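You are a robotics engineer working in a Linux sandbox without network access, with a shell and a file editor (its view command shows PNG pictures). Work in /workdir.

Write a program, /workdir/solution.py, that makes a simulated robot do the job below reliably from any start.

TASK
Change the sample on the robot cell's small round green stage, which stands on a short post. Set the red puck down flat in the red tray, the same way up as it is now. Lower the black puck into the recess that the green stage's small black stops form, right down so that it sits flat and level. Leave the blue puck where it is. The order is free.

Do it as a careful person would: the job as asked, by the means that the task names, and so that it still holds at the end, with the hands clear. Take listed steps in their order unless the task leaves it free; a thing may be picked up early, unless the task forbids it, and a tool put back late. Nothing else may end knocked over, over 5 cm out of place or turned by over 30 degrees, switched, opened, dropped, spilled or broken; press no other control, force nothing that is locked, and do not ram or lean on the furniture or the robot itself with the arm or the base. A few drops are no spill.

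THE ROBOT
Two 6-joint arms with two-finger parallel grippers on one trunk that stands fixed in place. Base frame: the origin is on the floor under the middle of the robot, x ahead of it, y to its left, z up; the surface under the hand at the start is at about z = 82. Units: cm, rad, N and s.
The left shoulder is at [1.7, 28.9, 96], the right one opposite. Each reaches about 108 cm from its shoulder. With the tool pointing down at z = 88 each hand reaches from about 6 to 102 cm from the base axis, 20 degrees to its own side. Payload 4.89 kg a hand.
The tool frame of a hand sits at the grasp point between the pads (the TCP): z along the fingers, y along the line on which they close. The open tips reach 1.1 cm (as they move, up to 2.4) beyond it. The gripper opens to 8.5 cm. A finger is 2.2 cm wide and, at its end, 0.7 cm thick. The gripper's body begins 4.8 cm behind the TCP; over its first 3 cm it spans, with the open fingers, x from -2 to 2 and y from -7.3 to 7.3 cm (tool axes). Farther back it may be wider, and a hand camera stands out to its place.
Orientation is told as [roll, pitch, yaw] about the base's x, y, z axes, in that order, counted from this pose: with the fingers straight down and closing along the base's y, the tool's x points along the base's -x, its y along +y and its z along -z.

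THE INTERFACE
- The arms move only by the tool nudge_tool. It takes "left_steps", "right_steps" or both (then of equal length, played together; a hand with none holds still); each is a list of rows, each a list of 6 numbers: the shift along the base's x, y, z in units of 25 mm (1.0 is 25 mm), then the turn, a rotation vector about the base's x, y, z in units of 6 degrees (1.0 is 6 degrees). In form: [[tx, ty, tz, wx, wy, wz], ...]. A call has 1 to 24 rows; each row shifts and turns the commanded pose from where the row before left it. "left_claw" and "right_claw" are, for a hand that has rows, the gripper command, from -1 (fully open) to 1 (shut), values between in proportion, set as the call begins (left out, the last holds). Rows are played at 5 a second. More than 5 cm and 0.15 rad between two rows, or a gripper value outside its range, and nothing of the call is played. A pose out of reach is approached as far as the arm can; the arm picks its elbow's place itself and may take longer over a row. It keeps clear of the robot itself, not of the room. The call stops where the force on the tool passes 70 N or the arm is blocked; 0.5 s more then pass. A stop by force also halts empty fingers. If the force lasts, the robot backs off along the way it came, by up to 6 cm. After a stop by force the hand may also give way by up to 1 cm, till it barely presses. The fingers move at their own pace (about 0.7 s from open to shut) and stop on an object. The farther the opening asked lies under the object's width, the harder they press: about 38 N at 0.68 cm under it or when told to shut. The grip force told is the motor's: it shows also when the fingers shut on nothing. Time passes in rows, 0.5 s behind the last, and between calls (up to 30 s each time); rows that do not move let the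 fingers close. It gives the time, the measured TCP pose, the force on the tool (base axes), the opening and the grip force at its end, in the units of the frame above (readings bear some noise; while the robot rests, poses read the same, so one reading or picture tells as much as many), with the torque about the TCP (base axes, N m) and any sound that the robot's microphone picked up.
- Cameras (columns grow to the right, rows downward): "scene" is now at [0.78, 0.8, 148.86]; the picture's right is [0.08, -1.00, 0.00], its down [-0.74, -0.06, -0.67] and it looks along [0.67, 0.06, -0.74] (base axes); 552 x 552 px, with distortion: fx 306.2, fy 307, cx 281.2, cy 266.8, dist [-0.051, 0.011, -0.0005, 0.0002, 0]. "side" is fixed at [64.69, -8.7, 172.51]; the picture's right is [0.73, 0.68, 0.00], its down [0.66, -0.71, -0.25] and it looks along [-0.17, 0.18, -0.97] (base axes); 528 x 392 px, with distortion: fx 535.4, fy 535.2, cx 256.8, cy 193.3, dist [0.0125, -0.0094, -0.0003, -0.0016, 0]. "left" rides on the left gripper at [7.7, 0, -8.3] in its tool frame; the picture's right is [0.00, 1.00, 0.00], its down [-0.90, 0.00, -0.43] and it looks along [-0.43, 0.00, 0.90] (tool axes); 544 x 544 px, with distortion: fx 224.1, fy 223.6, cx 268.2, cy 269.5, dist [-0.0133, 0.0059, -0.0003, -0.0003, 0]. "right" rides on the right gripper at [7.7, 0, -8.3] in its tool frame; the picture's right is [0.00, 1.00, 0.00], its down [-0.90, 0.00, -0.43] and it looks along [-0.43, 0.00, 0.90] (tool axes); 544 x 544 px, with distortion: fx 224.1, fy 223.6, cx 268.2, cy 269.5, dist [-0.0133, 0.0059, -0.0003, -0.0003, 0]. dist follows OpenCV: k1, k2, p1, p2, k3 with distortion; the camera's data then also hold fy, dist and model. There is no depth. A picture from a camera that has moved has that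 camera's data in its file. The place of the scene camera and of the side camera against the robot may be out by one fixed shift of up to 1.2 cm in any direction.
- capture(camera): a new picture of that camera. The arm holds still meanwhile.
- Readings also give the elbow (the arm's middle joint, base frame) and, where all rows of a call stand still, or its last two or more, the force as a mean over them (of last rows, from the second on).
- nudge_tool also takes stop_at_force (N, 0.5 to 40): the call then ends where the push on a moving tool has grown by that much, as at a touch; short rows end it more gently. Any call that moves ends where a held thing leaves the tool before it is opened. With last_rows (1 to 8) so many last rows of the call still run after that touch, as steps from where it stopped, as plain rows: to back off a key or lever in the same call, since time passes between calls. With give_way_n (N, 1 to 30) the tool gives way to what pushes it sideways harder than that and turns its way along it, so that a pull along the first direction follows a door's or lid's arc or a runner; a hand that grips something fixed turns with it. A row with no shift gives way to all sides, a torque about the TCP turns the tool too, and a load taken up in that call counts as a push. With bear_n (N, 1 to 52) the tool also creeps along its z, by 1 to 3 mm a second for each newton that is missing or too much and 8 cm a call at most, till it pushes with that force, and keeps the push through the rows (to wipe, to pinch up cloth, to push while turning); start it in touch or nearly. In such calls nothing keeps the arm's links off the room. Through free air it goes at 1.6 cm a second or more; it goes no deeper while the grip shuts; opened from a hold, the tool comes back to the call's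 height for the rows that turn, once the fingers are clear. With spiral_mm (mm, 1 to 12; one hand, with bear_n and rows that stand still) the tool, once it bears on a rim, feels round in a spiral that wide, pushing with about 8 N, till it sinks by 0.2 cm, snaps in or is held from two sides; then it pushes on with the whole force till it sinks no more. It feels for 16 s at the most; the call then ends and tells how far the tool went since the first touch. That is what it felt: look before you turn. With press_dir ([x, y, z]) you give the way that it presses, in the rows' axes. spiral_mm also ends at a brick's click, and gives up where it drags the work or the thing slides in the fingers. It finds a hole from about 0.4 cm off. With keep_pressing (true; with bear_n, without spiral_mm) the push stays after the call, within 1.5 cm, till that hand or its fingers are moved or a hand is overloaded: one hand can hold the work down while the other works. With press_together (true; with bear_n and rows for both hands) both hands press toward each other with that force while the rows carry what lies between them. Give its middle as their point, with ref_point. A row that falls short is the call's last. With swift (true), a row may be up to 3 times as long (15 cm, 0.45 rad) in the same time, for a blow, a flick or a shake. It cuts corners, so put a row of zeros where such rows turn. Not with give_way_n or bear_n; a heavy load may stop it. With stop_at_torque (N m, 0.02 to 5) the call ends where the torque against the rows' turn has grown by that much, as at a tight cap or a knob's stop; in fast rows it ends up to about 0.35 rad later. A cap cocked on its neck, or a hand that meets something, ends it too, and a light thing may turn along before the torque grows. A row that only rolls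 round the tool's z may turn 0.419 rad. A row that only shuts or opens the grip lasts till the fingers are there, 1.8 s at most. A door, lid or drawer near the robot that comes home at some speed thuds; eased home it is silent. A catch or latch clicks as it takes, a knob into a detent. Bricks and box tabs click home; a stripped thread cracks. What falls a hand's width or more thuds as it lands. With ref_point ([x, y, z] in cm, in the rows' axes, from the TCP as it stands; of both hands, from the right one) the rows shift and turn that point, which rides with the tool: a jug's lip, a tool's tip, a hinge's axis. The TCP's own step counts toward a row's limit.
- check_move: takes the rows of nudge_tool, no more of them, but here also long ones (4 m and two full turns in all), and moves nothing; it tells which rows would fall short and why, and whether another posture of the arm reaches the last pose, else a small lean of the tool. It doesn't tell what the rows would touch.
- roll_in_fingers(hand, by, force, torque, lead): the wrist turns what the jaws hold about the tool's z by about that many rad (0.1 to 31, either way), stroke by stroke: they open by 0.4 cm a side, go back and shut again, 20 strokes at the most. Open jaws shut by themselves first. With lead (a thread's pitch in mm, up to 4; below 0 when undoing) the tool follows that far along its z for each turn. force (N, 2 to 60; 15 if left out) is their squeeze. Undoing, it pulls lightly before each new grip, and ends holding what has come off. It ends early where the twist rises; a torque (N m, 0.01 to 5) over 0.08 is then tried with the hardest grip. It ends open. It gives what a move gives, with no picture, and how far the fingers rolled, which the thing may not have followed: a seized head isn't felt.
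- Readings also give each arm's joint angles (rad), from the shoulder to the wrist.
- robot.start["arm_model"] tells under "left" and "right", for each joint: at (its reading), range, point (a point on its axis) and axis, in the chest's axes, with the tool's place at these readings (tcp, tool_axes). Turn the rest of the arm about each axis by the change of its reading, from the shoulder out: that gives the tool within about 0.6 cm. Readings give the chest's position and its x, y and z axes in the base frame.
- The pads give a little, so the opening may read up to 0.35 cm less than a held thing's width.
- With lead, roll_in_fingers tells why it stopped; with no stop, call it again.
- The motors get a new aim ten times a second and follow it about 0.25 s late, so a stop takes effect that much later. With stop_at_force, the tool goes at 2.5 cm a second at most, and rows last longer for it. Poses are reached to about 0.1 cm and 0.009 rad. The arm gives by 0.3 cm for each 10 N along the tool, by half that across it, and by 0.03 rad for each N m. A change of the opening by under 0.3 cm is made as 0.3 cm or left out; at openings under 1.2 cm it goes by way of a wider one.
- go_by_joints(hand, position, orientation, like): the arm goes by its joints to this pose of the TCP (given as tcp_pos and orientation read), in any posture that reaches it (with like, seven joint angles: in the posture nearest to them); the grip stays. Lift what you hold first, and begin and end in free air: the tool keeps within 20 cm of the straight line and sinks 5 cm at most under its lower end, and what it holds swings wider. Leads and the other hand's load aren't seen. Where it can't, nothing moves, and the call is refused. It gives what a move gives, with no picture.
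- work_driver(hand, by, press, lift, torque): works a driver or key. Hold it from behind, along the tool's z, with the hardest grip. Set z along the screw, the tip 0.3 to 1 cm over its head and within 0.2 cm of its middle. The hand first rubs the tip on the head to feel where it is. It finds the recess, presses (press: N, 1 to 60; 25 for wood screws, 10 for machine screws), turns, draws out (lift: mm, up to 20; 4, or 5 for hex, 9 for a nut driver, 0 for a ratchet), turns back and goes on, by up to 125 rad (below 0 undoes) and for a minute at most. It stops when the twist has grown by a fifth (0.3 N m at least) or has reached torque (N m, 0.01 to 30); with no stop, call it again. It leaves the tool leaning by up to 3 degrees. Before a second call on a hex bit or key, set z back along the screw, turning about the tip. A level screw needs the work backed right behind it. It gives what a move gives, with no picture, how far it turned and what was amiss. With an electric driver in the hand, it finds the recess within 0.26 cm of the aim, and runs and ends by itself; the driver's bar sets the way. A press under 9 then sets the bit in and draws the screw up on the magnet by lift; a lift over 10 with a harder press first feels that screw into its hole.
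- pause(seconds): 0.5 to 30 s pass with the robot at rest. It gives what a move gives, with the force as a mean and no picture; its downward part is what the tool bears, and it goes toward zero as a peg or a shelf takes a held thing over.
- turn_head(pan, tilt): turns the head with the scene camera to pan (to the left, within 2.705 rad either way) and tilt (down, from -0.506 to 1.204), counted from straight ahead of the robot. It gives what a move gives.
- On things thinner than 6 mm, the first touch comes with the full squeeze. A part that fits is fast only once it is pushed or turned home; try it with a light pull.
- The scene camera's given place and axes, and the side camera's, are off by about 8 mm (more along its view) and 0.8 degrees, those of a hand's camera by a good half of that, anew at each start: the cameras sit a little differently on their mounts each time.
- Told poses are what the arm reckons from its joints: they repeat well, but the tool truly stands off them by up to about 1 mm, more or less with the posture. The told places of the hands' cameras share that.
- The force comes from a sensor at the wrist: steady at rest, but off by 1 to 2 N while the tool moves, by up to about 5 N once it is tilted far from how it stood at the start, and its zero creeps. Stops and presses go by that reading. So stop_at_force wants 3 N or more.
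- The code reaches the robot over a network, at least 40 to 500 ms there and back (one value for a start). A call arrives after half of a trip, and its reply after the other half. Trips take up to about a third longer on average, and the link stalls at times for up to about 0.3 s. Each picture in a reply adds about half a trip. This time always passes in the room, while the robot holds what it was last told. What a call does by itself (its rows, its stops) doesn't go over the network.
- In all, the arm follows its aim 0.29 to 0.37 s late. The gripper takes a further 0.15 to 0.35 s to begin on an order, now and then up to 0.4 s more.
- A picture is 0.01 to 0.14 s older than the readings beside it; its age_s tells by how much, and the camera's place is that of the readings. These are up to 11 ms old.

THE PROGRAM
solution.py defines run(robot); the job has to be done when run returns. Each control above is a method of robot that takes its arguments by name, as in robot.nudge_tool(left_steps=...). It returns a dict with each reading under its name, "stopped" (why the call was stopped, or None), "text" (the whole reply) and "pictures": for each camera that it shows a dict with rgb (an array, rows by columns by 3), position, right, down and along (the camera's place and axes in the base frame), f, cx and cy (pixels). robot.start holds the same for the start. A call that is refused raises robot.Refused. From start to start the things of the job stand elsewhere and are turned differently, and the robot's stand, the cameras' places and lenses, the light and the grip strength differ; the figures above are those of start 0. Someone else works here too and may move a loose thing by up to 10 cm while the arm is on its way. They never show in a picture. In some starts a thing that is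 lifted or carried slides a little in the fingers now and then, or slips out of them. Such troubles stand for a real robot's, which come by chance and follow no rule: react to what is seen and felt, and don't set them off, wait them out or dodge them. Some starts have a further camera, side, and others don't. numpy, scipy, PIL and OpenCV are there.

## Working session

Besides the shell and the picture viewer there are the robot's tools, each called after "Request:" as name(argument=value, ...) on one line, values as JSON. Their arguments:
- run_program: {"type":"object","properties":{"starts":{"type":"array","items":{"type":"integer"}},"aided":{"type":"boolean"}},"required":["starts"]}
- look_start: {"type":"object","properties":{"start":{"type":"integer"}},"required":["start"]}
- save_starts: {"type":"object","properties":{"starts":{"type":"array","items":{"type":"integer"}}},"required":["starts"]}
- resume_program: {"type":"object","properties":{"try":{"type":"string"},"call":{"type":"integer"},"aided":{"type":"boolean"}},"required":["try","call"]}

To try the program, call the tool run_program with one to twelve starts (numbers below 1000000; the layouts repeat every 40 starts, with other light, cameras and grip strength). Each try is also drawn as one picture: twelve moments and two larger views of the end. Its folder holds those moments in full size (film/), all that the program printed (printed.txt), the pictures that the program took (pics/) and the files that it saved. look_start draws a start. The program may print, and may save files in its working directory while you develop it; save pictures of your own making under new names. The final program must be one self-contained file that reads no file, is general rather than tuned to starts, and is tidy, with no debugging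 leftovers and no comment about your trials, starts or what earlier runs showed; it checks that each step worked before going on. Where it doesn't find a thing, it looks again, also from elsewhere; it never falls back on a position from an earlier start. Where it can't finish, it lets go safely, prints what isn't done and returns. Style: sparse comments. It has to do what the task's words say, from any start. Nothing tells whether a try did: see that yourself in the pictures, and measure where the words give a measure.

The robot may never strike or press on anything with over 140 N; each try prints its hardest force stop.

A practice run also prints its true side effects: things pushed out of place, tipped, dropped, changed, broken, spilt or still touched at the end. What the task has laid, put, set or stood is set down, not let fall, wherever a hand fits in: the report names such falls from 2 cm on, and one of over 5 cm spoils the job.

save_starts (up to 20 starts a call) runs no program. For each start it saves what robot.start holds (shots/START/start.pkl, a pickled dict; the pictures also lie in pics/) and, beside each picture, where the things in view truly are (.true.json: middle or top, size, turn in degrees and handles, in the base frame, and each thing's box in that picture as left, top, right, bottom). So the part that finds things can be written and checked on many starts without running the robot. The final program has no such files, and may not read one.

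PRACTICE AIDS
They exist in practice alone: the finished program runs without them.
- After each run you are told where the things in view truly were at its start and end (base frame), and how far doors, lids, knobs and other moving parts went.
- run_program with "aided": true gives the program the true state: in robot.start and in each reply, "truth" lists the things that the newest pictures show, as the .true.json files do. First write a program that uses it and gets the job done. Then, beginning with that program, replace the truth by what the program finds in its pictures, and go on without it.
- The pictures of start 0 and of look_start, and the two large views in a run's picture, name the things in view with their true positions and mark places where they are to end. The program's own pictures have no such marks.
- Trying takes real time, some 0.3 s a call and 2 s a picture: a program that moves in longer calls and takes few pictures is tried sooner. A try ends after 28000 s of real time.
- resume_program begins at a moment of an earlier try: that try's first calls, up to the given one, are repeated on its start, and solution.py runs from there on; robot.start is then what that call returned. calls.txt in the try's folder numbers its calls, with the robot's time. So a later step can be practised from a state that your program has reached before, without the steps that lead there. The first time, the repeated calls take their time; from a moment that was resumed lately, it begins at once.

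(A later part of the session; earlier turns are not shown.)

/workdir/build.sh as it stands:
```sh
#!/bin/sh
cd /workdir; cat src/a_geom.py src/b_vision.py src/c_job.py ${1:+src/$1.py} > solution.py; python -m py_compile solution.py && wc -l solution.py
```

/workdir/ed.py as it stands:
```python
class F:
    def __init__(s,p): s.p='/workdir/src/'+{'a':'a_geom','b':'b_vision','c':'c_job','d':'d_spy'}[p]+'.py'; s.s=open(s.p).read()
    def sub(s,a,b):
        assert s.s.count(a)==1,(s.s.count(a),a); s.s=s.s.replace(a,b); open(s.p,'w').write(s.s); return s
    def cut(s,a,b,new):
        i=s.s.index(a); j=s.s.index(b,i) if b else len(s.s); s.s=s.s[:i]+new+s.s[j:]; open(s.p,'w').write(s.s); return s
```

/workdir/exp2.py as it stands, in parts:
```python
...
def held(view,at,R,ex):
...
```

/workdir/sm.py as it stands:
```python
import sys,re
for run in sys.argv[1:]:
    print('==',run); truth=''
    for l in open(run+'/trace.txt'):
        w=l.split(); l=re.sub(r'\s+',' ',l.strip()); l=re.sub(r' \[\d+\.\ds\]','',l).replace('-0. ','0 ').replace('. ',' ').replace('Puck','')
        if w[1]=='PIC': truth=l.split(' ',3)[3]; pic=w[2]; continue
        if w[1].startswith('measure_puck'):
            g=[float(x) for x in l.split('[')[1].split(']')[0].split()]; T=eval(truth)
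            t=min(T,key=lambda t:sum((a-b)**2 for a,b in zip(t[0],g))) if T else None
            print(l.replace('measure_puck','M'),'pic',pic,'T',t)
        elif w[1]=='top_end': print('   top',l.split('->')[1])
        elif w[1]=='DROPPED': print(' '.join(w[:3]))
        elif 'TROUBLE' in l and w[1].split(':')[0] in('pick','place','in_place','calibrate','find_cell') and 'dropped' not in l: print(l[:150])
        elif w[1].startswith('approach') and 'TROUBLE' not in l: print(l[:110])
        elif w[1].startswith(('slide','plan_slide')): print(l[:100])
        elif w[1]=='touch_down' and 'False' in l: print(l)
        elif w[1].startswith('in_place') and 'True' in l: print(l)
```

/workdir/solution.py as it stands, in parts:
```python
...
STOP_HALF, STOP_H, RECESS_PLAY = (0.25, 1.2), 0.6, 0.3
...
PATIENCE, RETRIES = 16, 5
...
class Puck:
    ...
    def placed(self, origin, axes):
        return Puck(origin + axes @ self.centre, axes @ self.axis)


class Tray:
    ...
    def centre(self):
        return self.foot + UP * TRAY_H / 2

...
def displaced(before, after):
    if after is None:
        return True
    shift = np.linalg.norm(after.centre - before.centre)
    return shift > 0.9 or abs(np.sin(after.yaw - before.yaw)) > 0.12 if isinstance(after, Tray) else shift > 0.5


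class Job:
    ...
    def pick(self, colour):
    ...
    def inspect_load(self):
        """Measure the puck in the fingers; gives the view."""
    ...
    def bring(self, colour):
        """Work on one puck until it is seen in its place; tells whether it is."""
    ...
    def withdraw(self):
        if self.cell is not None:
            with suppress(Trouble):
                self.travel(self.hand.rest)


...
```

Request:
run_program(starts=[213,236,237,238,239,242,244,246,248,253,268,271], aided=true)

```text
start 213: the program ran to its end; ended at 328 s after 137 calls; force stops 0; side effects: none; picture: runs/030_start213/film.png
truly, at the start (base frame, cm): round workpiece middle [73.7, 16.2, 91.2], turned 3.0 degrees; reject tray top [68.6, 1.1, 82.4], turned 93.0 degrees; round workpiece middle [90.6, -6.0, 83.2], turned -36.0 degrees; first cell pick-up nest top [73.7, 16.2, 90.0], turned 3.0 degrees; reject tray middle [68.6, 1.1, 83.2], turned 93.0 degrees; first cell teach button middle [36.4, 23.4, 76.5], slid to -0.0 (shut 0.0, open 0.4); first cell motors button middle [36.1, 28.9, 76.5], slid to -0.0 (shut 0.0, open 0.4); first cell master button middle [39.1, 15.3, 76.5], slid to -0.0 (shut 0.0, open 0.4); first cell emergency stop middle [32.8, 14.9, 78.8], slid to 0.0 (shut 0.0, open 1.0); first cell start button middle [28.4, 23.0, 76.5], slid to -0.0 (shut 0.0, open 0.4); first cell home button middle [28.1, 28.5, 76.5], slid to -0.0 (shut 0.0, open 0.4); first cell jog plus button middle [27.8, 34.0, 76.5], slid to -0.0 (shut 0.0, open 0.4); first cell jog minus button middle [27.6, 39.0, 76.5], slid to -0.0 (shut 0.0, open 0.4); round workpiece middle [84.1, 0.3, 83.2], turned 28.0 degrees
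truly, at the end (base frame, cm): round workpiece middle [68.3, 4.1, 83.6], turned -148.0 degrees; reject tray top [68.6, 1.1, 82.4], turned 93.0 degrees; round workpiece middle [73.7, 16.3, 91.2], turned -36.0 degrees; first cell pick-up nest top [73.7, 16.2, 90.0], turned 3.0 degrees
truly, parts that move: first cell teach button slides from 0 (shut) to 4 (open) mm: -0 at the start, -0 to -0 on the way, -0 at the end; first cell motors button slides from 0 (shut) to 4 (open) mm: -0 at the start, -0 to -0 on the way, -0 at the end; first cell master button slides from 0 (shut) to 4 (open) mm: -0 at the start, -0 to -0 on the way, -0 at the end; first cell emergency stop slides from 0 (shut) to 10 (open) mm: 0 at the start, 0 to 0 on the way, 0 at the end; first cell start button slides from 0 (shut) to 4 (open) mm: -0 at the start, -0 to -0 on the way, -0 at the end; first cell home button slides from 0 (shut) to 4 (open) mm: -0 at the start, -0 to -0 on the way, -0 at the end; first cell jog plus button slides from 0 (shut) to 4 (open) mm: -0 at the start, -0 to -0 on the way, -0 at the end; first cell jog minus button slides from 0 (shut) to 4 (open) mm: -0 at the start, -0 to -0 on the way, -0 at the end
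Starting over with the red puck: the left hand did not arrive: stopped in row 5 (left hand): the held thing left the tool.
Starting over with the red puck: the left hand did not arrive: stopped in row 10 (left hand): the held thing left the tool.
The red puck sits flat in the red tray.
The black puck sits flat in the recess of the stage.

start 236: the program ran to its end; ended at 159 s after 82 calls; force stops 0; side effects: none; picture: runs/030_start236/film.png
truly, at the start (base frame, cm): round workpiece middle [73.4, -7.6, 91.2], turned -1.0 degrees; reject tray top [67.2, -22.4, 82.4], turned 89.0 degrees; round workpiece middle [82.8, -16.0, 83.2], turned -127.0 degrees; first cell pick-up nest top [73.4, -7.6, 90.0], turned -1.0 degrees; reject tray middle [67.2, -22.4, 83.2], turned 89.0 degrees; first cell motors button middle [36.8, 7.8, 76.5], slid to -0.0 (shut 0.0, open 0.4)
truly, at the end (base frame, cm): round workpiece middle [67.2, -22.4, 83.6], turned 69.0 degrees; reject tray top [67.2, -22.4, 82.4], turned 89.0 degrees; round workpiece middle [73.4, -7.6, 91.2], turned -126.0 degrees; first cell pick-up nest top [73.4, -7.6, 90.0], turned -1.0 degrees
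truly, parts that move: first cell motors button slides from 0 (shut) to 4 (open) mm: -0 at the start, -0 to -0 on the way, -0 at the end; first robot wrist turns from -100 (shut) to 30 (open) degrees: 0 at the start, 0 to 0 on the way, 0 at the end; first robot turret turns from -70 (shut) to 70 (open) degrees: 0 at the start, 0 to 0 on the way, 0 at the end; first cell master button slides from 0 (shut) to 4 (open) mm: -0 at the start, -0 to -0 on the way, -0 at the end; first cell teach button slides from 0 (shut) to 4 (open) mm: -0 at the start, -0 to -0 on the way, -0 at the end; first cell emergency stop slides from 0 (shut) to 10 (open) mm: 0 at the start, 0 to 0 on the way, 0 at the end; first cell jog minus button slides from 0 (shut) to 4 (open) mm: -0 at the start, -0 to -0 on the way, -0 at the end; first cell jog plus button slides from 0 (shut) to 4 (open) mm: -0 at the start, -0 to -0 on the way, -0 at the end
The red puck sits flat in the red tray.
The black puck sits flat in the recess of the stage.

start 237: the program ran to its end; ended at 150 s after 80 calls; force stops 0; side effects: none; picture: runs/030_start237/film.png
truly, at the start (base frame, cm): round workpiece middle [72.2, -2.4, 91.2], turned 2.0 degrees; reject tray top [66.8, -17.5, 82.4], turned 92.0 degrees; round workpiece middle [80.7, -11.3, 83.2], turned 34.0 degrees; first cell pick-up nest top [72.2, -2.4, 90.0], turned 2.0 degrees; reject tray middle [66.8, -17.5, 83.2], turned 92.0 degrees; first robot wrist middle [82.8, 19.5, 143.0], turned to 0.0 degrees (shut -100.0, open 30.0); first cell motors button middle [34.9, 11.1, 76.5], slid to -0.0 (shut 0.0, open 0.4)
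truly, at the end (base frame, cm): round workpiece middle [66.8, -17.4, 83.6], turned 73.0 degrees; reject tray top [66.8, -17.5, 82.4], turned 92.0 degrees; round workpiece middle [72.2, -2.4, 91.2], turned 37.0 degrees; first cell pick-up nest top [72.2, -2.4, 90.0], turned 2.0 degrees
truly, parts that move: first robot wrist turns from -100 (shut) to 30 (open) degrees: 0 at the start, 0 to 0 on the way, 0 at the end; first cell motors button slides from 0 (shut) to 4 (open) mm: -0 at the start, -0 to -0 on the way, -0 at the end; first robot turret turns from -70 (shut) to 70 (open) degrees: 0 at the start, 0 to 0 on the way, 0 at the end; first cell master button slides from 0 (shut) to 4 (open) mm: -0 at the start, -0 to -0 on the way, -0 at the end; first cell teach button slides from 0 (shut) to 4 (open) mm: -0 at the start, -0 to -0 on the way, -0 at the end; first cell emergency stop slides from 0 (shut) to 10 (open) mm: 0 at the start, 0 to 0 on the way, 0 at the end; first cell jog plus button slides from 0 (shut) to 4 (open) mm: -0 at the start, -0 to -0 on the way, -0 at the end; first cell home button slides from 0 (shut) to 4 (open) mm: -0 at the start, -0 to -0 on the way, -0 at the end
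The red puck sits flat in the red tray.
The black puck sits flat in the recess of the stage.

start 238: the program ran to its end; ended at 185 s after 88 calls; force stops 0; side effects: none; picture: runs/030_start238/film.png
truly, at the start (base frame, cm): round workpiece middle [76.0, 12.6, 91.2], turned 6.0 degrees; reject tray top [71.7, -2.9, 82.4], turned 96.0 degrees; round workpiece middle [84.1, -10.4, 83.2], turned 142.0 degrees; first cell pick-up nest top [76.0, 12.6, 90.0], turned 6.0 degrees; first cell motors button middle [37.7, 23.1, 76.5], slid to -0.0 (shut 0.0, open 0.4); first cell teach button middle [38.3, 17.6, 76.5], slid to -0.0 (shut 0.0, open 0.4); reject tray middle [71.7, -2.9, 83.2], turned 96.0 degrees; first cell emergency stop middle [35.2, 8.9, 78.8], slid to 0.0 (shut 0.0, open 1.0); first cell master button middle [41.5, 9.6, 76.5], slid to -0.0 (shut 0.0, open 0.4); first cell home button middle [29.7, 22.2, 76.5], slid to -0.0 (shut 0.0, open 0.4); first cell jog plus button middle [29.1, 27.7, 76.5], slid to -0.0 (shut 0.0, open 0.4); first cell start button middle [30.3, 16.7, 76.5], slid to -0.0 (shut 0.0, open 0.4); first cell jog minus button middle [28.6, 32.6, 76.5], slid to -0.0 (shut 0.0, open 0.4)
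truly, at the end (base frame, cm): round workpiece middle [71.7, -2.8, 83.6], turned -35.0 degrees; reject tray top [71.7, -2.9, 82.4], turned 96.0 degrees; round workpiece middle [76.0, 12.6, 91.2], turned 142.0 degrees; first cell pick-up nest top [76.0, 12.6, 90.0], turned 6.0 degrees
truly, parts that move: first cell motors button slides from 0 (shut) to 4 (open) mm: -0 at the start, -0 to -0 on the way, -0 at the end; first cell teach button slides from 0 (shut) to 4 (open) mm: -0 at the start, -0 to -0 on the way, -0 at the end; first cell emergency stop slides from 0 (shut) to 10 (open) mm: 0 at the start, 0 to 0 on the way, 0 at the end; first cell master button slides from 0 (shut) to 4 (open) mm: -0 at the start, -0 to -0 on the way, -0 at the end; first cell home button slides from 0 (shut) to 4 (open) mm: -0 at the start, -0 to -0 on the way, -0 at the end; first cell jog plus button slides from 0 (shut) to 4 (open) mm: -0 at the start, -0 to -0 on the way, -0 at the end; first cell start button slides from 0 (shut) to 4 (open) mm: -0 at the start, -0 to -0 on the way, -0 at the end; first cell jog minus button slides from 0 (shut) to 4 (open) mm: -0 at the start, -0 to -0 on the way, -0 at the end
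The red puck sits flat in the red tray.
The black puck sits flat in the recess of the stage.

start 239: the program ran to its end; ended at 160 s after 77 calls; force stops 0; side effects: none; picture: runs/030_start239/film.png
truly, at the start (base frame, cm): round workpiece middle [71.5, 4.4, 91.2], turned 4.0 degrees; reject tray top [66.6, -10.8, 82.4], turned 94.0 degrees; round workpiece middle [87.7, -18.2, 83.2], turned 128.0 degrees; first cell pick-up nest top [71.5, 4.4, 90.0], turned 4.0 degrees; first robot wrist middle [81.4, 26.7, 143.0], turned to 0.0 degrees (shut -100.0, open 30.0); first cell motors button middle [33.8, 16.6, 76.5], slid to -0.0 (shut 0.0, open 0.4); first cell teach button middle [34.1, 11.1, 76.5], slid to -0.0 (shut 0.0, open 0.4)
truly, at the end (base frame, cm): round workpiece middle [66.5, -10.8, 83.6], turned 4.0 degrees; reject tray top [66.6, -10.8, 82.4], turned 94.0 degrees; round workpiece middle [71.6, 4.4, 91.2], turned 148.0 degrees; first cell pick-up nest top [71.5, 4.4, 90.0], turned 4.0 degrees
truly, parts that move: first robot wrist turns from -100 (shut) to 30 (open) degrees: 0 at the start, 0 to 0 on the way, 0 at the end; first cell motors button slides from 0 (shut) to 4 (open) mm: -0 at the start, -0 to -0 on the way, -0 at the end; first cell teach button slides from 0 (shut) to 4 (open) mm: -0 at the start, -0 to -0 on the way, -0 at the end; first cell master button slides from 0 (shut) to 4 (open) mm: -0 at the start, -0 to -0 on the way, -0 at the end; first cell emergency stop slides from 0 (shut) to 10 (open) mm: 0 at the start, 0 to 0 on the way, 0 at the end; first robot turret turns from -70 (shut) to 70 (open) degrees: 0 at the start, 0 to 0 on the way, 0 at the end
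The red puck sits flat in the red tray.
The black puck sits flat in the recess of the stage.

start 242: the program ran to its end; ended at 150 s after 76 calls; force stops 0; side effects: none; picture: runs/030_start242/film.png
truly, at the start (base frame, cm): round workpiece middle [72.3, 16.2, 91.2], turned 3.0 degrees; reject tray top [67.2, 1.0, 82.4], turned 93.0 degrees; round workpiece middle [87.7, -6.6, 83.2], turned 177.0 degrees; first cell pick-up nest top [72.3, 16.2, 90.0], turned 3.0 degrees; reject tray middle [67.2, 1.0, 83.2], turned 93.0 degrees; first cell motors button middle [34.6, 28.7, 76.5], slid to -0.0 (shut 0.0, open 0.4); first robot wrist middle [82.3, 38.4, 143.0], turned to 0.0 degrees (shut -100.0, open 30.0); first cell teach button middle [34.9, 23.2, 76.5], slid to -0.0 (shut 0.0, open 0.4)
truly, at the end (base frame, cm): round workpiece middle [67.3, 1.0, 83.6], turned -36.0 degrees; reject tray top [67.2, 1.0, 82.4], turned 93.0 degrees; round workpiece middle [72.2, 16.3, 91.2], turned 176.0 degrees; first cell pick-up nest top [72.3, 16.2, 90.0], turned 3.0 degrees
truly, parts that move: first cell motors button slides from 0 (shut) to 4 (open) mm: -0 at the start, -0 to -0 on the way, -0 at the end; first robot wrist turns from -100 (shut) to 30 (open) degrees: 0 at the start, 0 to 0 on the way, 0 at the end; first cell teach button slides from 0 (shut) to 4 (open) mm: -0 at the start, -0 to -0 on the way, -0 at the end; first robot turret turns from -70 (shut) to 70 (open) degrees: 0 at the start, 0 to 0 on the way, 0 at the end; first cell master button slides from 0 (shut) to 4 (open) mm: -0 at the start, -0 to -0 on the way, -0 at the end; first cell emergency stop slides from 0 (shut) to 10 (open) mm: 0 at the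 start, 0 to 0 on the way, 0 at the end; first robot cell hand turntable turns from 0 (shut) to 360 (open) degrees: 0 at the start, 0 to 0 on the way, 0 at the end
The red puck sits flat in the red tray.
The black puck sits flat in the recess of the stage.

start 244: the program ran to its end; ended at 318 s after 150 calls; force stops 0; side effects: none; picture: runs/030_start244/film.png
truly, at the start (base frame, cm): round workpiece middle [73.6, 3.1, 91.2], turned 5.0 degrees; reject tray top [69.0, -12.3, 82.4], turned 95.0 degrees; round workpiece middle [85.4, -4.6, 83.2], turned 72.0 degrees; first cell pick-up nest top [73.6, 3.1, 90.0], turned 5.0 degrees; first robot wrist middle [83.0, 25.5, 143.0], turned to 0.0 degrees (shut -100.0, open 30.0); reject tray middle [69.0, -12.3, 83.2], turned 95.0 degrees
truly, at the end (base frame, cm): round workpiece middle [69.0, -12.3, 83.6], turned 89.0 degrees; reject tray top [69.0, -12.3, 82.4], turned 95.0 degrees; round workpiece middle [73.6, 3.0, 91.2], turned -156.0 degrees; first cell pick-up nest top [73.6, 3.1, 90.0], turned 5.0 degrees
truly, parts that move: first robot wrist turns from -100 (shut) to 30 (open) degrees: 0 at the start, 0 to 0 on the way, 0 at the end; first robot turret turns from -70 (shut) to 70 (open) degrees: 0 at the start, 0 to 0 on the way, 0 at the end; first cell master button slides from 0 (shut) to 4 (open) mm: -0 at the start, -0 to -0 on the way, -0 at the end; first cell teach button slides from 0 (shut) to 4 (open) mm: -0 at the start, -0 to -0 on the way, -0 at the end; first cell emergency stop slides from 0 (shut) to 10 (open) mm: 0 at the start, 0 to 0 on the way, 0 at the end; first cell motors button slides from 0 (shut) to 4 (open) mm: -0 at the start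, -0 to -0 on the way, -0 at the end; first robot cell hand turntable turns from 0 (shut) to 360 (open) degrees: 0 at the start, 0 to 0 on the way, 0 at the end; first cell jog plus button slides from 0 (shut) to 4 (open) mm: -0 at the start, -0 to -0 on the way, -0 at the end
Starting over with the black puck: the left hand did not arrive: stopped in row 9 (left hand): the held thing left the tool.
Starting over with the black puck: the left hand did not arrive: stopped in row 6 (left hand): the held thing left the tool.
Starting over with the black puck: the left hand did not arrive: stopped in row 7 (left hand): the held thing left the tool.
The red puck sits flat in the red tray.
The black puck sits flat in the recess of the stage.

start 246: the program ran to its end; ended at 145 s after 75 calls; force stops 0; side effects: none; picture: runs/030_start246/film.png
truly, at the start (base frame, cm): round workpiece middle [73.7, -8.4, 91.2], turned -5.0 degrees; reject tray top [66.7, -22.8, 82.4], turned 85.0 degrees; round workpiece middle [76.2, -16.3, 83.2], turned -24.0 degrees; first cell pick-up nest top [73.7, -8.4, 90.0], turned -5.0 degrees; first cell motors button middle [38.1, 9.0, 76.5], slid to -0.0 (shut 0.0, open 0.4); first cell teach button middle [37.7, 3.6, 76.5], slid to -0.0 (shut 0.0, open 0.4); first cell master button middle [39.3, -4.9, 76.5], slid to -0.0 (shut 0.0, open 0.4); first cell emergency stop middle [33.0, -4.4, 78.8], slid to 0.0 (shut 0.0, open 1.0); first cell home button middle [30.1, 9.7, 76.5], slid to -0.0 (shut 0.0, open 0.4); first cell jog plus button middle [30.6, 15.1, 76.5], slid to -0.0 (shut 0.0, open 0.4); first cell start button middle [29.7, 4.2, 76.5], slid to -0.0 (shut 0.0, open 0.4); first cell jog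 minus button middle [30.9, 20.1, 76.5], slid to -0.0 (shut 0.0, open 0.4); reject tray middle [66.7, -22.8, 83.2], turned 85.0 degrees; first robot wrist middle [86.7, 12.2, 143.0], turned to 0.0 degrees (shut -100.0, open 30.0)
truly, at the end (base frame, cm): round workpiece middle [66.7, -22.8, 83.6], turned 66.0 degrees; reject tray top [66.7, -22.8, 82.4], turned 85.0 degrees; round workpiece middle [73.7, -8.4, 91.2], turned -28.0 degrees; first cell pick-up nest top [73.7, -8.4, 90.0], turned -5.0 degrees
truly, parts that move: first cell motors button slides from 0 (shut) to 4 (open) mm: -0 at the start, -0 to -0 on the way, -0 at the end; first cell teach button slides from 0 (shut) to 4 (open) mm: -0 at the start, -0 to -0 on the way, -0 at the end; first cell master button slides from 0 (shut) to 4 (open) mm: -0 at the start, -0 to -0 on the way, -0 at the end; first cell emergency stop slides from 0 (shut) to 10 (open) mm: 0 at the start, 0 to 0 on the way, 0 at the end; first cell home button slides from 0 (shut) to 4 (open) mm: -0 at the start, -0 to -0 on the way, -0 at the end; first cell jog plus button slides from 0 (shut) to 4 (open) mm: -0 at the start, -0 to -0 on the way, -0 at the end; first cell start button slides from 0 (shut) to 4 (open) mm: -0 at the start, -0 to -0 on the way, -0 at the end; first cell jog minus button slides from 0 (shut) to 4 (open) mm: -0 at the start, -0 to -0 on the way, -0 at the end
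The red puck sits flat in the red tray.
The black puck sits flat in the recess of the stage.

start 248: the program ran to its end; ended at 167 s after 77 calls; force stops 0; side effects: none; picture: runs/030_start248/film.png
truly, at the start (base frame, cm): round workpiece middle [85.5, 4.6, 91.2], turned -46.0 degrees; reject tray top [70.7, -1.6, 82.4], turned 44.0 degrees; round workpiece middle [82.8, -6.7, 83.2], turned 145.0 degrees; first cell pick-up nest top [85.5, 4.6, 90.0], turned -46.0 degrees; first cell emergency stop middle [57.5, 34.4, 78.8], slid to 0.0 (shut 0.0, open 1.0); first cell master button middle [61.9, 29.9, 76.5], slid to -0.0 (shut 0.0, open 0.4); reject tray middle [70.7, -1.6, 83.2], turned 44.0 degrees; round workpiece middle [80.5, -13.7, 83.2], turned -21.0 degrees
truly, at the end (base frame, cm): round workpiece middle [70.8, -1.7, 83.6], turned -36.0 degrees; reject tray top [70.7, -1.6, 82.4], turned 44.0 degrees; round workpiece middle [85.5, 4.6, 91.2], turned 145.0 degrees; first cell pick-up nest top [85.5, 4.6, 90.0], turned -46.0 degrees
truly, parts that move: first cell emergency stop slides from 0 (shut) to 10 (open) mm: 0 at the start, 0 to 0 on the way, 0 at the end; first cell master button slides from 0 (shut) to 4 (open) mm: -0 at the start, -0 to -0 on the way, -0 at the end; first robot wrist turns from -100 (shut) to 30 (open) degrees: 0 at the start, 0 to 0 on the way, 0 at the end; first cell teach button slides from 0 (shut) to 4 (open) mm: -0 at the start, -0 to -0 on the way, -0 at the end; first cell motors button slides from 0 (shut) to 4 (open) mm: -0 at the start, -0 to -0 on the way, -0 at the end; first robot turret turns from -70 (shut) to 70 (open) degrees: 0 at the start, 0 to 0 on the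 way, 0 at the end; first cell start button slides from 0 (shut) to 4 (open) mm: -0 at the start, -0 to -0 on the way, -0 at the end; first cell home button slides from 0 (shut) to 4 (open) mm: -0 at the start, -0 to -0 on the way, -0 at the end
The red puck sits flat in the red tray.
The black puck sits flat in the recess of the stage.

start 253: the program ran to its end; ended at 180 s after 77 calls; force stops 0; side effects: none; picture: runs/030_start253/film.png
truly, at the start (base frame, cm): round workpiece middle [73.7, 16.2, 91.2], turned 3.0 degrees; reject tray top [68.6, 1.1, 82.4], turned 93.0 degrees; round workpiece middle [90.6, -6.0, 83.2], turned -36.0 degrees; first cell pick-up nest top [73.7, 16.2, 90.0], turned 3.0 degrees; reject tray middle [68.6, 1.1, 83.2], turned 93.0 degrees; first robot wrist middle [83.8, 38.4, 143.0], turned to 0.0 degrees (shut -100.0, open 30.0); round workpiece middle [84.1, 0.3, 83.2], turned 28.0 degrees
truly, at the end (base frame, cm): round workpiece middle [68.5, 1.0, 83.6], turned -37.0 degrees; reject tray top [68.6, 1.1, 82.4], turned 93.0 degrees; round workpiece middle [73.7, 16.2, 91.2], turned -37.0 degrees; first cell pick-up nest top [73.7, 16.2, 90.0], turned 3.0 degrees
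truly, parts that move: first robot wrist turns from -100 (shut) to 30 (open) degrees: 0 at the start, 0 to 0 on the way, 0 at the end; first robot turret turns from -70 (shut) to 70 (open) degrees: 0 at the start, 0 to 0 on the way, 0 at the end; first cell master button slides from 0 (shut) to 4 (open) mm: -0 at the start, -0 to -0 on the way, -0 at the end; first cell teach button slides from 0 (shut) to 4 (open) mm: -0 at the start, -0 to -0 on the way, -0 at the end; first cell emergency stop slides from 0 (shut) to 10 (open) mm: 0 at the start, 0 to 0 on the way, 0 at the end; first cell motors button slides from 0 (shut) to 4 (open) mm: -0 at the start, -0 to -0 on the way, -0 at the end; first robot cell hand turntable turns from 0 (shut) to 360 (open) degrees: 0 at the start, 0 to 0 on the way, 0 at the end; first cell home button slides from 0 (shut) to 4 (open) mm: -0 at the start, -0 to -0 on the way, -0 at the end
The red puck sits flat in the red tray.
The black puck sits flat in the recess of the stage.

start 268: the program ran to its end; ended at 1021 s after 378 calls; force stops 0; side effects: none; picture: runs/030_start268/film.png
truly, at the start (base frame, cm): round workpiece middle [71.2, 5.1, 91.2], turned 2.0 degrees; reject tray top [65.8, -10.0, 82.4], turned 92.0 degrees; round workpiece middle [85.2, -17.7, 83.2], turned -138.0 degrees; first cell pick-up nest top [71.2, 5.1, 90.0], turned 2.0 degrees; reject tray middle [65.8, -10.0, 83.2], turned 92.0 degrees
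truly, at the end (base frame, cm): round workpiece middle [65.9, -10.1, 83.6], turned 3.0 degrees; reject tray top [65.8, -10.0, 82.4], turned 92.0 degrees; round workpiece middle [71.2, 5.0, 91.2], turned 72.0 degrees; first cell pick-up nest top [71.2, 5.1, 90.0], turned 2.0 degrees
truly, parts that move: first robot wrist turns from -100 (shut) to 30 (open) degrees: 0 at the start, 0 to 0 on the way, 0 at the end; first robot turret turns from -70 (shut) to 70 (open) degrees: 0 at the start, 0 to 0 on the way, 0 at the end; first cell master button slides from 0 (shut) to 4 (open) mm: -0 at the start, -0 to -0 on the way, -0 at the end; first cell teach button slides from 0 (shut) to 4 (open) mm: -0 at the start, -0 to -0 on the way, -0 at the end; first cell emergency stop slides from 0 (shut) to 10 (open) mm: 0 at the start, 0 to 0 on the way, 0 at the end; first cell motors button slides from 0 (shut) to 4 (open) mm: -0 at the start, -0 to -0 on the way, -0 at the end; first cell start button slides from 0 (shut) to 4 (open) mm: -0 at the start, -0 to -0 on the way, -0 at the end; first robot cell hand turntable turns from 0 (shut) to 360 (open) degrees: 0 at the start, 0 to 0 on the way, 0 at the end
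Starting over with the red puck: the left hand did not arrive: stopped in row 5 (left hand): the held thing left the tool.
Starting over with the red puck: the left hand did not arrive: stopped in row 10 (left hand): the held thing left the tool.
Starting over with the black puck: the left hand did not arrive: stopped in row 10 (left hand): the held thing left the tool.
Starting over with the black puck: the left hand did not arrive: stopped in row 9 (left hand): the held thing left the tool.
Starting over with the black puck: the left hand did not arrive: stopped in row 11 (left hand): the held thing left the tool.
Starting over with the black puck: the left hand did not arrive: stopped in row 7 (left hand): the held thing left the tool.
Starting over with the black puck: the left hand did not arrive: stopped in row 10 (left hand): the held thing left the tool.
The red puck sits flat in the red tray.
The black puck sits flat in the recess of the stage.

start 271: the program ran to its end; ended at 224 s after 90 calls; force stops 0; side effects: none; picture: runs/030_start271/film.png
truly, at the start (base frame, cm): round workpiece middle [75.9, 13.4, 91.2], turned -1.0 degrees; reject tray top [69.7, -1.4, 82.4], turned 89.0 degrees; round workpiece middle [91.7, -10.0, 83.2], turned 60.0 degrees; first cell pick-up nest top [75.9, 13.4, 90.0], turned -1.0 degrees; first cell teach button middle [39.2, 23.2, 76.5], slid to -0.0 (shut 0.0, open 0.4); first cell motors button middle [39.3, 28.7, 76.5], slid to -0.0 (shut 0.0, open 0.4); first cell emergency stop middle [35.0, 15.0, 78.8], slid to 0.0 (shut 0.0, open 1.0); first cell master button middle [41.3, 14.8, 76.5], slid to -0.0 (shut 0.0, open 0.4); reject tray middle [69.7, -1.4, 83.2], turned 89.0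 degrees; first cell start button middle [31.2, 23.4, 76.5], slid to -0.0 (shut 0.0, open 0.4); first cell home button middle [31.3, 28.9, 76.5], slid to -0.0 (shut 0.0, open 0.4); first cell jog plus button middle [31.4, 34.4, 76.5], slid to -0.0 (shut 0.0, open 0.4)
truly, at the end (base frame, cm): round workpiece middle [69.7, -2.0, 83.6], turned -11.0 degrees; reject tray top [69.7, -1.4, 82.4], turned 89.0 degrees; round workpiece middle [75.9, 13.4, 91.2], turned 62.0 degrees; first cell pick-up nest top [75.9, 13.4, 90.0], turned -1.0 degrees
truly, parts that move: first cell teach button slides from 0 (shut) to 4 (open) mm: -0 at the start, -0 to -0 on the way, -0 at the end; first cell motors button slides from 0 (shut) to 4 (open) mm: -0 at the start, -0 to -0 on the way, -0 at the end; first cell emergency stop slides from 0 (shut) to 10 (open) mm: 0 at the start, 0 to 0 on the way, 0 at the end; first cell master button slides from 0 (shut) to 4 (open) mm: -0 at the start, -0 to -0 on the way, -0 at the end; first cell start button slides from 0 (shut) to 4 (open) mm: -0 at the start, -0 to -0 on the way, -0 at the end; first cell home button slides from 0 (shut) to 4 (open) mm: -0 at the start, -0 to -0 on the way, -0 at the end; first cell jog plus button slides from 0 (shut) to 4 (open) mm: -0 at the start, -0 to -0 on the way, -0 at the end; first robot wrist turns from -100 (shut) to 30 (open) degrees: 0 at the start, 0 to 0 on the way, 0 at the end
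The red puck sits flat in the red tray.
The black puck sits flat in the recess of the stage.
```

```bash
cd /workdir && python sm.py runs/030_start268 | cut -c1-125 | sed 's/the left hand did not arrive: stopped in//'; for r in runs/030*; do echo $r $(grep PIC $r/trace.txt | tail -4 | head -1 | cut -c10-120) $(grep -c "leant" $r/trace.txt) $(grep -c "touch_down -> False" $r/trace.txt); done; grep -h "left the tool;" -B2 runs/030_start268/trace.txt | grep nudge | cut -c1-110
```

```text
== runs/030_start268
30.8 approach:red -> ([71.19 5.01 93.14 -2.27 0 ], ([0 0 1.89],[0 0 -1.]))
44.6 place TROUBLE  row 5 (left hand): the held thing left the tool
75.4 M:red -> (([66.49 -8.97 84.4 ],[-1 -0.04 0 ]), 0.11) pic 10 T ([66.1, -13.0, 83.6], 0)
104.1 M:red -> (([ 66.16 -13.05 83.65],[0 0 1.]), 0.70) pic 15 T ([66.1, -13.0, 83.6], 0)
   top  [0 0 1.]
112.2 approach:red -> ([ 65.86 -12.6 85.78 -0.87 0.35], ([0.25 0 2.17],[-0.34 0 -0.94]))
120.5 pick:red TROUBLE  row 10 (left hand): the held thing left the tool
168.7 M:red -> (([ 66.23 -12.93 83.65],[0 0 1.]), 0.65) pic 25 T ([66.2, -13.0, 83.6], 0)
   top  [0 0 1.]
175.5 approach:red -> ([ 66.23 -13 84.99 -0.7 0 ], ([0 0 1.34],[0 0 -1.]))
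210.9 M:red -> (([ 65.97 -10.1 83.65],[0 0 1.]), 0.71) pic 32 T ([65.9, -10.1, 83.6], 0)
   top  [0 0 1.]
210.9 in_place:red -> True
218.3 approach:black -> ([ 84.91 -17.04 85.39 -1.05 0.52], ([0.42 0 2.22],[-0.5 0 -0.87]))
226.9 pick:black TROUBLE  row 10 (left hand): the held thing left the tool
266.8 M:black -> (([90.8 -4.36 84 ],[0.99 0.13 0 ]), 0.08) pic 40 T ([81.3, -11.0, 83.2], 0)
310.5 M:black -> (([ 86.61 -17.5 84 ],[-0.72 0.69 0 ]), 0.44) pic 47 T ([86.6, -17.5, 84.0], 90)
   top  [ 0.72 -0.69 0 ]
310.5 plan_slide:black -> None
328.0 approach:black -> ([ 85.75 -16.65 84.86 -0.78 0.52], ([-0.59 0 1.33],[-0.87 0 0.5 ]))
344.5 place TROUBLE  row 9 (left hand): the held thing left the tool
373.3 M:black -> (([80.2 -6.85 83.25],[0 0 1.]), 0.41) pic 53 T ([80.2, -6.9, 83.2], 180)
   top  [0 0 -1.]
373.3 plan_slide:black -> None
398.5 plan_slide:black -> None
474.7 plan_slide:black -> None
492.4 approach:black -> ([80.35 -6.23 84.84 -1.75 0.52], ([0.37 0 1.62],[ 0.5 0 0.87]))
552.0 M:black -> (([62.8 21.06 84 ],[-0.94 0.35 0 ]), 0.36) pic 74 T ([62.8, 21.1, 84.0], 90)
569.8 plan_slide:black -> None
587.5 approach:black -> ([62.64 20.69 85.31 -1.93 -0.33], ([0 0 1.39],[ 0 -1 0.]))
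596.5 pick:black TROUBLE  row 11 (left hand): the held thing left the tool
643.6 M:black -> (([57.12 23.69 83.25],[0 0 1.]), 0.49) pic 84 T ([57.1, 23.7, 83.2], 180)
   top  [0 0 -1.]
643.6 plan_slide:black -> None
673.7 approach:black -> ([57.9 23.21 84.42 -0.52 -1.05], ([-0.59 0 1.33],[-0.87 0 0.5 ]))
721.0 M:black -> (([88.03 4.77 84 ],[0.69 0.73 0 ]), 0.37) pic 91 T ([88.0, 4.8, 84.0], 90)
721.0 plan_slide:black -> None
741.8 approach:black -> ([87.68 5.08 85.31 -0.83 0.33], ([0 0 1.39],[0 1 0.]))
757.0 place TROUBLE  row 7 (left hand): the held thing left the tool
798.7 M:black -> (([75.26 18.21 84 ],[0.88 0.48 0 ]), 0.37) pic 97 T ([75.2, 18.3, 84.0], 90)
   top  [0.88 0.48 0 ]
798.7 plan_slide:black -> None
817.3 approach:black -> ([75.52 17.74 85.31 2.04 0.33], ([0 0 1.39],[ 0 -1 0.]))
861.3 M:black -> (([62.9 20.88 84 ],[ 0.93 -0.36 0 ]), 0.43) pic 104 T ([62.9, 20.9, 84.0], 90)
873.1 approach:black -> ([65.05 20.03 84.74 -0.36 -1.05], ([0.42 0 2.22],[-0.5 0 -0.87]))
885.9 place TROUBLE  row 10 (left hand): the held thing left the tool
918.9 M:black -> (([58.33 21.53 83.25],[0 0 1.]), 0.50) pic 110 T ([58.3, 21.5, 83.2], 0)
   top  [0 0 1.]
929.4 approach:black -> ([58.17 21.2 85.38 1.4 0.35], ([0.25 0 2.17],[-0.34 0 -0.94]))
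967.8 M:black -> (([71.17 4.97 91.25],[0 0 1.]), 0.44) pic 117 T ([71.2, 5.0, 91.2], 0)
   top  [0 0 1.]
967.8 in_place:black -> True
985.8 M:red -> (([ 65.93 -10.12 83.65],[0 0 1.]), 0.69) pic 120 T ([65.9, -10.1, 83.6], 0)
   top  [0 0 1.]
985.8 in_place:red -> True
1009.5 M:black -> (([71.2 4.91 91.25],[0 0 1.]), 0.39) pic 123 T ([71.2, 5.0, 91.2], 0)
   top  [0 0 1.]
1009.5 in_place:black -> True
runs/030_start213 PIC 41 [([68.3, 4.1, 83.6], 0), ([73.7, 16.3, 91.2], 0), ([84.1, 0.3, 83.2], 0)] 0 0
runs/030_start236 PIC 23 [([67.2, -22.4, 83.6], 0), ([73.4, -7.6, 91.2], 0), ([82.7, -24.2, 83.2], 0)] 0 0
runs/030_start237 PIC 23 [([66.8, -17.4, 83.6], 0), ([72.2, -2.4, 91.2], 0), ([82.3, -18.5, 83.2], 0)] 0 0
runs/030_start238 PIC 26 [([71.7, -2.8, 83.6], 0), ([76.0, 12.6, 91.2], 0), ([87.3, -2.6, 83.2], 0)] 0 0
runs/030_start239 PIC 21 [([66.5, -10.8, 83.6], 0), ([71.6, 4.4, 91.2], 0), ([82.2, -11.4, 83.2], 0)] 0 0
runs/030_start242 PIC 21 [([67.3, 1.0, 83.6], 0), ([72.2, 16.3, 91.2], 0), ([82.8, 0.3, 83.2], 0)] 0 0
runs/030_start244 PIC 47 [([69.0, -12.3, 83.6], 0), ([73.6, 3.0, 91.2], 0), ([84.6, -12.5, 83.2], 0)] 0 0
runs/030_start246 PIC 21 [([66.7, -22.8, 83.6], 0), ([73.7, -8.4, 91.2], 0), ([82.0, -25.5, 83.2], 0)] 0 0
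runs/030_start248 PIC 21 [([70.8, -1.7, 83.6], 0), ([85.5, 4.6, 91.2], 0), ([80.5, -13.7, 83.2], 0)] 0 0
runs/030_start253 PIC 21 [([68.5, 1.0, 83.6], 0), ([73.7, 16.2, 91.2], 0), ([84.1, 0.3, 83.2], 0)] 0 0
runs/030_start268 PIC 120 [([65.9, -10.1, 83.6], 0), ([71.2, 5.0, 91.2], 0), ([79.8, -11.7, 83.2], 0)] 0 0
runs/030_start271 PIC 26 [([69.7, -2.0, 83.6], 0), ([75.9, 13.4, 91.2], 0), ([85.1, -3.2, 83.2], 0)] 0 0
  42.5    . nudge l [68.02, -7.11, 98.9] [0.002, 0.276, -2.515] 4.01 23.6 [-0.2, -0.5, -1.0] 
  44.6    . nudge l [65.8, -10.05, 90.53] [-0.002, 0.0, -2.793] 2.83 0.1 [0.5, -0.2, -0.7] ['stopped in row 5 
 116.3   . nudge l [65.89, -12.58, 85.73] [-0.002, -0.345, -0.869] 4.71 0.1 [-1.0, -0.3, 0.1] 
 117.8   . nudge l [65.89, -12.58, 85.75] [-0.002, -0.345, -0.869] 3.95 24.0 [-0.6, -0.3, 0.6] 
 120.5   . nudge l [65.87, -12.59, 90.11] [-0.002, -0.345, -0.869] 2.83 0.0 [-0.7, -0.3, -0.2] ['stopped in ro
 222.4   . nudge l [84.93, -17.03, 85.48] [0.005, -0.524, -1.051] 5.57 0.1 [-1.2, -0.5, 0.4] 
 224.1   . nudge l [84.93, -17.03, 85.51] [0.005, -0.524, -1.042] 3.91 23.2 [-1.2, -0.8, 1.0] 
 226.9   . nudge l [84.96, -16.99, 90.34] [0.007, -0.523, -1.042] 2.75 0.0 [-1.1, -0.5, -0.1] ['stopped in row
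 344.5    . nudge l [85.02, -6.79, 92.31] [-0.005, -0.552, 0.096] 2.75 0.0 [-0.4, -1.2, -0.8] ['stopped in row
 591.7   . nudge l [62.66, 20.7, 85.25] [-0.002, 0.331, -1.929] 4.05 0.1 [0.2, -0.6, -0.2] 
 593.2   . nudge l [62.65, 20.69, 85.25] [-0.003, 0.34, -1.92] 2.49 23.8 [-0.1, -0.6, -0.3] 
 596.5   . nudge l [62.65, 20.71, 90.33] [0.007, 0.34, -1.918] 1.31 0.1 [0.2, -0.5, -1.4] ['stopped in row 11 
 757.0    . nudge l [76.33, 12.0, 92.15] [-0.005, -0.124, -1.23] 1.31 0.1 [-0.3, -0.7, -0.5] ['stopped in row 
 885.9    . nudge l [62.02, 19.28, 92.84] [0.003, 0.093, -0.465] 2.79 0.0 [0.0, 0.0, -1.0] ['stopped in row 10
```

```bash
cd /workdir && cat > e.py <<'E'
from ed import F
a=F('a')
a.sub('PATIENCE, RETRIES = 16, 5','PATIENCE, RETRIES = 24, 5').sub('    weight = 5','    weight = 7')
c=F('c')
c.sub('''        self.inspect_load()
        return self.held.placed(*self.hand.frame).centre[2] - goal.centre[2] < STOP_H / 2
''','''        before = self.held
        self.inspect_load()
        return min(held.placed(*self.hand.frame).centre[2] for held in (before, self.held)) - goal.centre[2] < STOP_H / 2
''')
c.sub('''set(), set(), []
''','''set(), set(), []
        self.changed = False
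''')
c.sub('''        return any(displaced(known, self.things.get(name)) for name, known in before.items())
''','''        moved = any(displaced(known, self.things.get(name)) for name, known in before.items())
        self.changed |= moved
        return moved
''')
c.sub('''                        return True
                    self.pick(colour)''','''                        return True
                    self.changed = True
                    self.pick(colour)''')
c.cut('''    # The second round makes''','''    job.withdraw()''','''    # Both pucks are checked again until a round has passed in which nothing moved.
    for _ in range(RETRIES):
        job.changed = False
        for colour in done:
            done[colour] = done[colour] and job.bring(colour)
        if not job.changed:
            break
''')
E
python e.py; ./build.sh; python - <<'E'
import re,ast
s=open('/workdir/solution.py').read(); t=ast.parse(s)
names=set()
for n in ast.walk(t):
    if isinstance(n,(ast.FunctionDef,ast.ClassDef)): names.add(n.name)
    if isinstance(n,ast.Name) and isinstance(n.ctx,ast.Store): names.add(n.id)
    if isinstance(n,ast.Attribute) and isinstance(n.ctx,ast.Store): names.add(n.attr)
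    if isinstance(n,ast.alias): names.add(n.asname or n.name)
print([n for n in names if len(re.findall(r'\b'+n+r'\b',s))<2])
for f in ast.walk(t):
    if isinstance(f,ast.FunctionDef):
        st={n.id for n in ast.walk(f) if isinstance(n,ast.Name) and isinstance(n.ctx,ast.Store)}|{a.arg for a in f.args.args}
        ld={n.id for n in ast.walk(f) if isinstance(n,ast.Name) and isinstance(n.ctx,ast.Load)}
        if st-ld-{'_','self'}: print(f.name,st-ld)
print(max(map(len,s.splitlines())),sum(len(l)>120 for l in s.splitlines()))
E
```

```text
1427 solution.py
['run']
find_puck {'_', 'guesses'}
131 14
```

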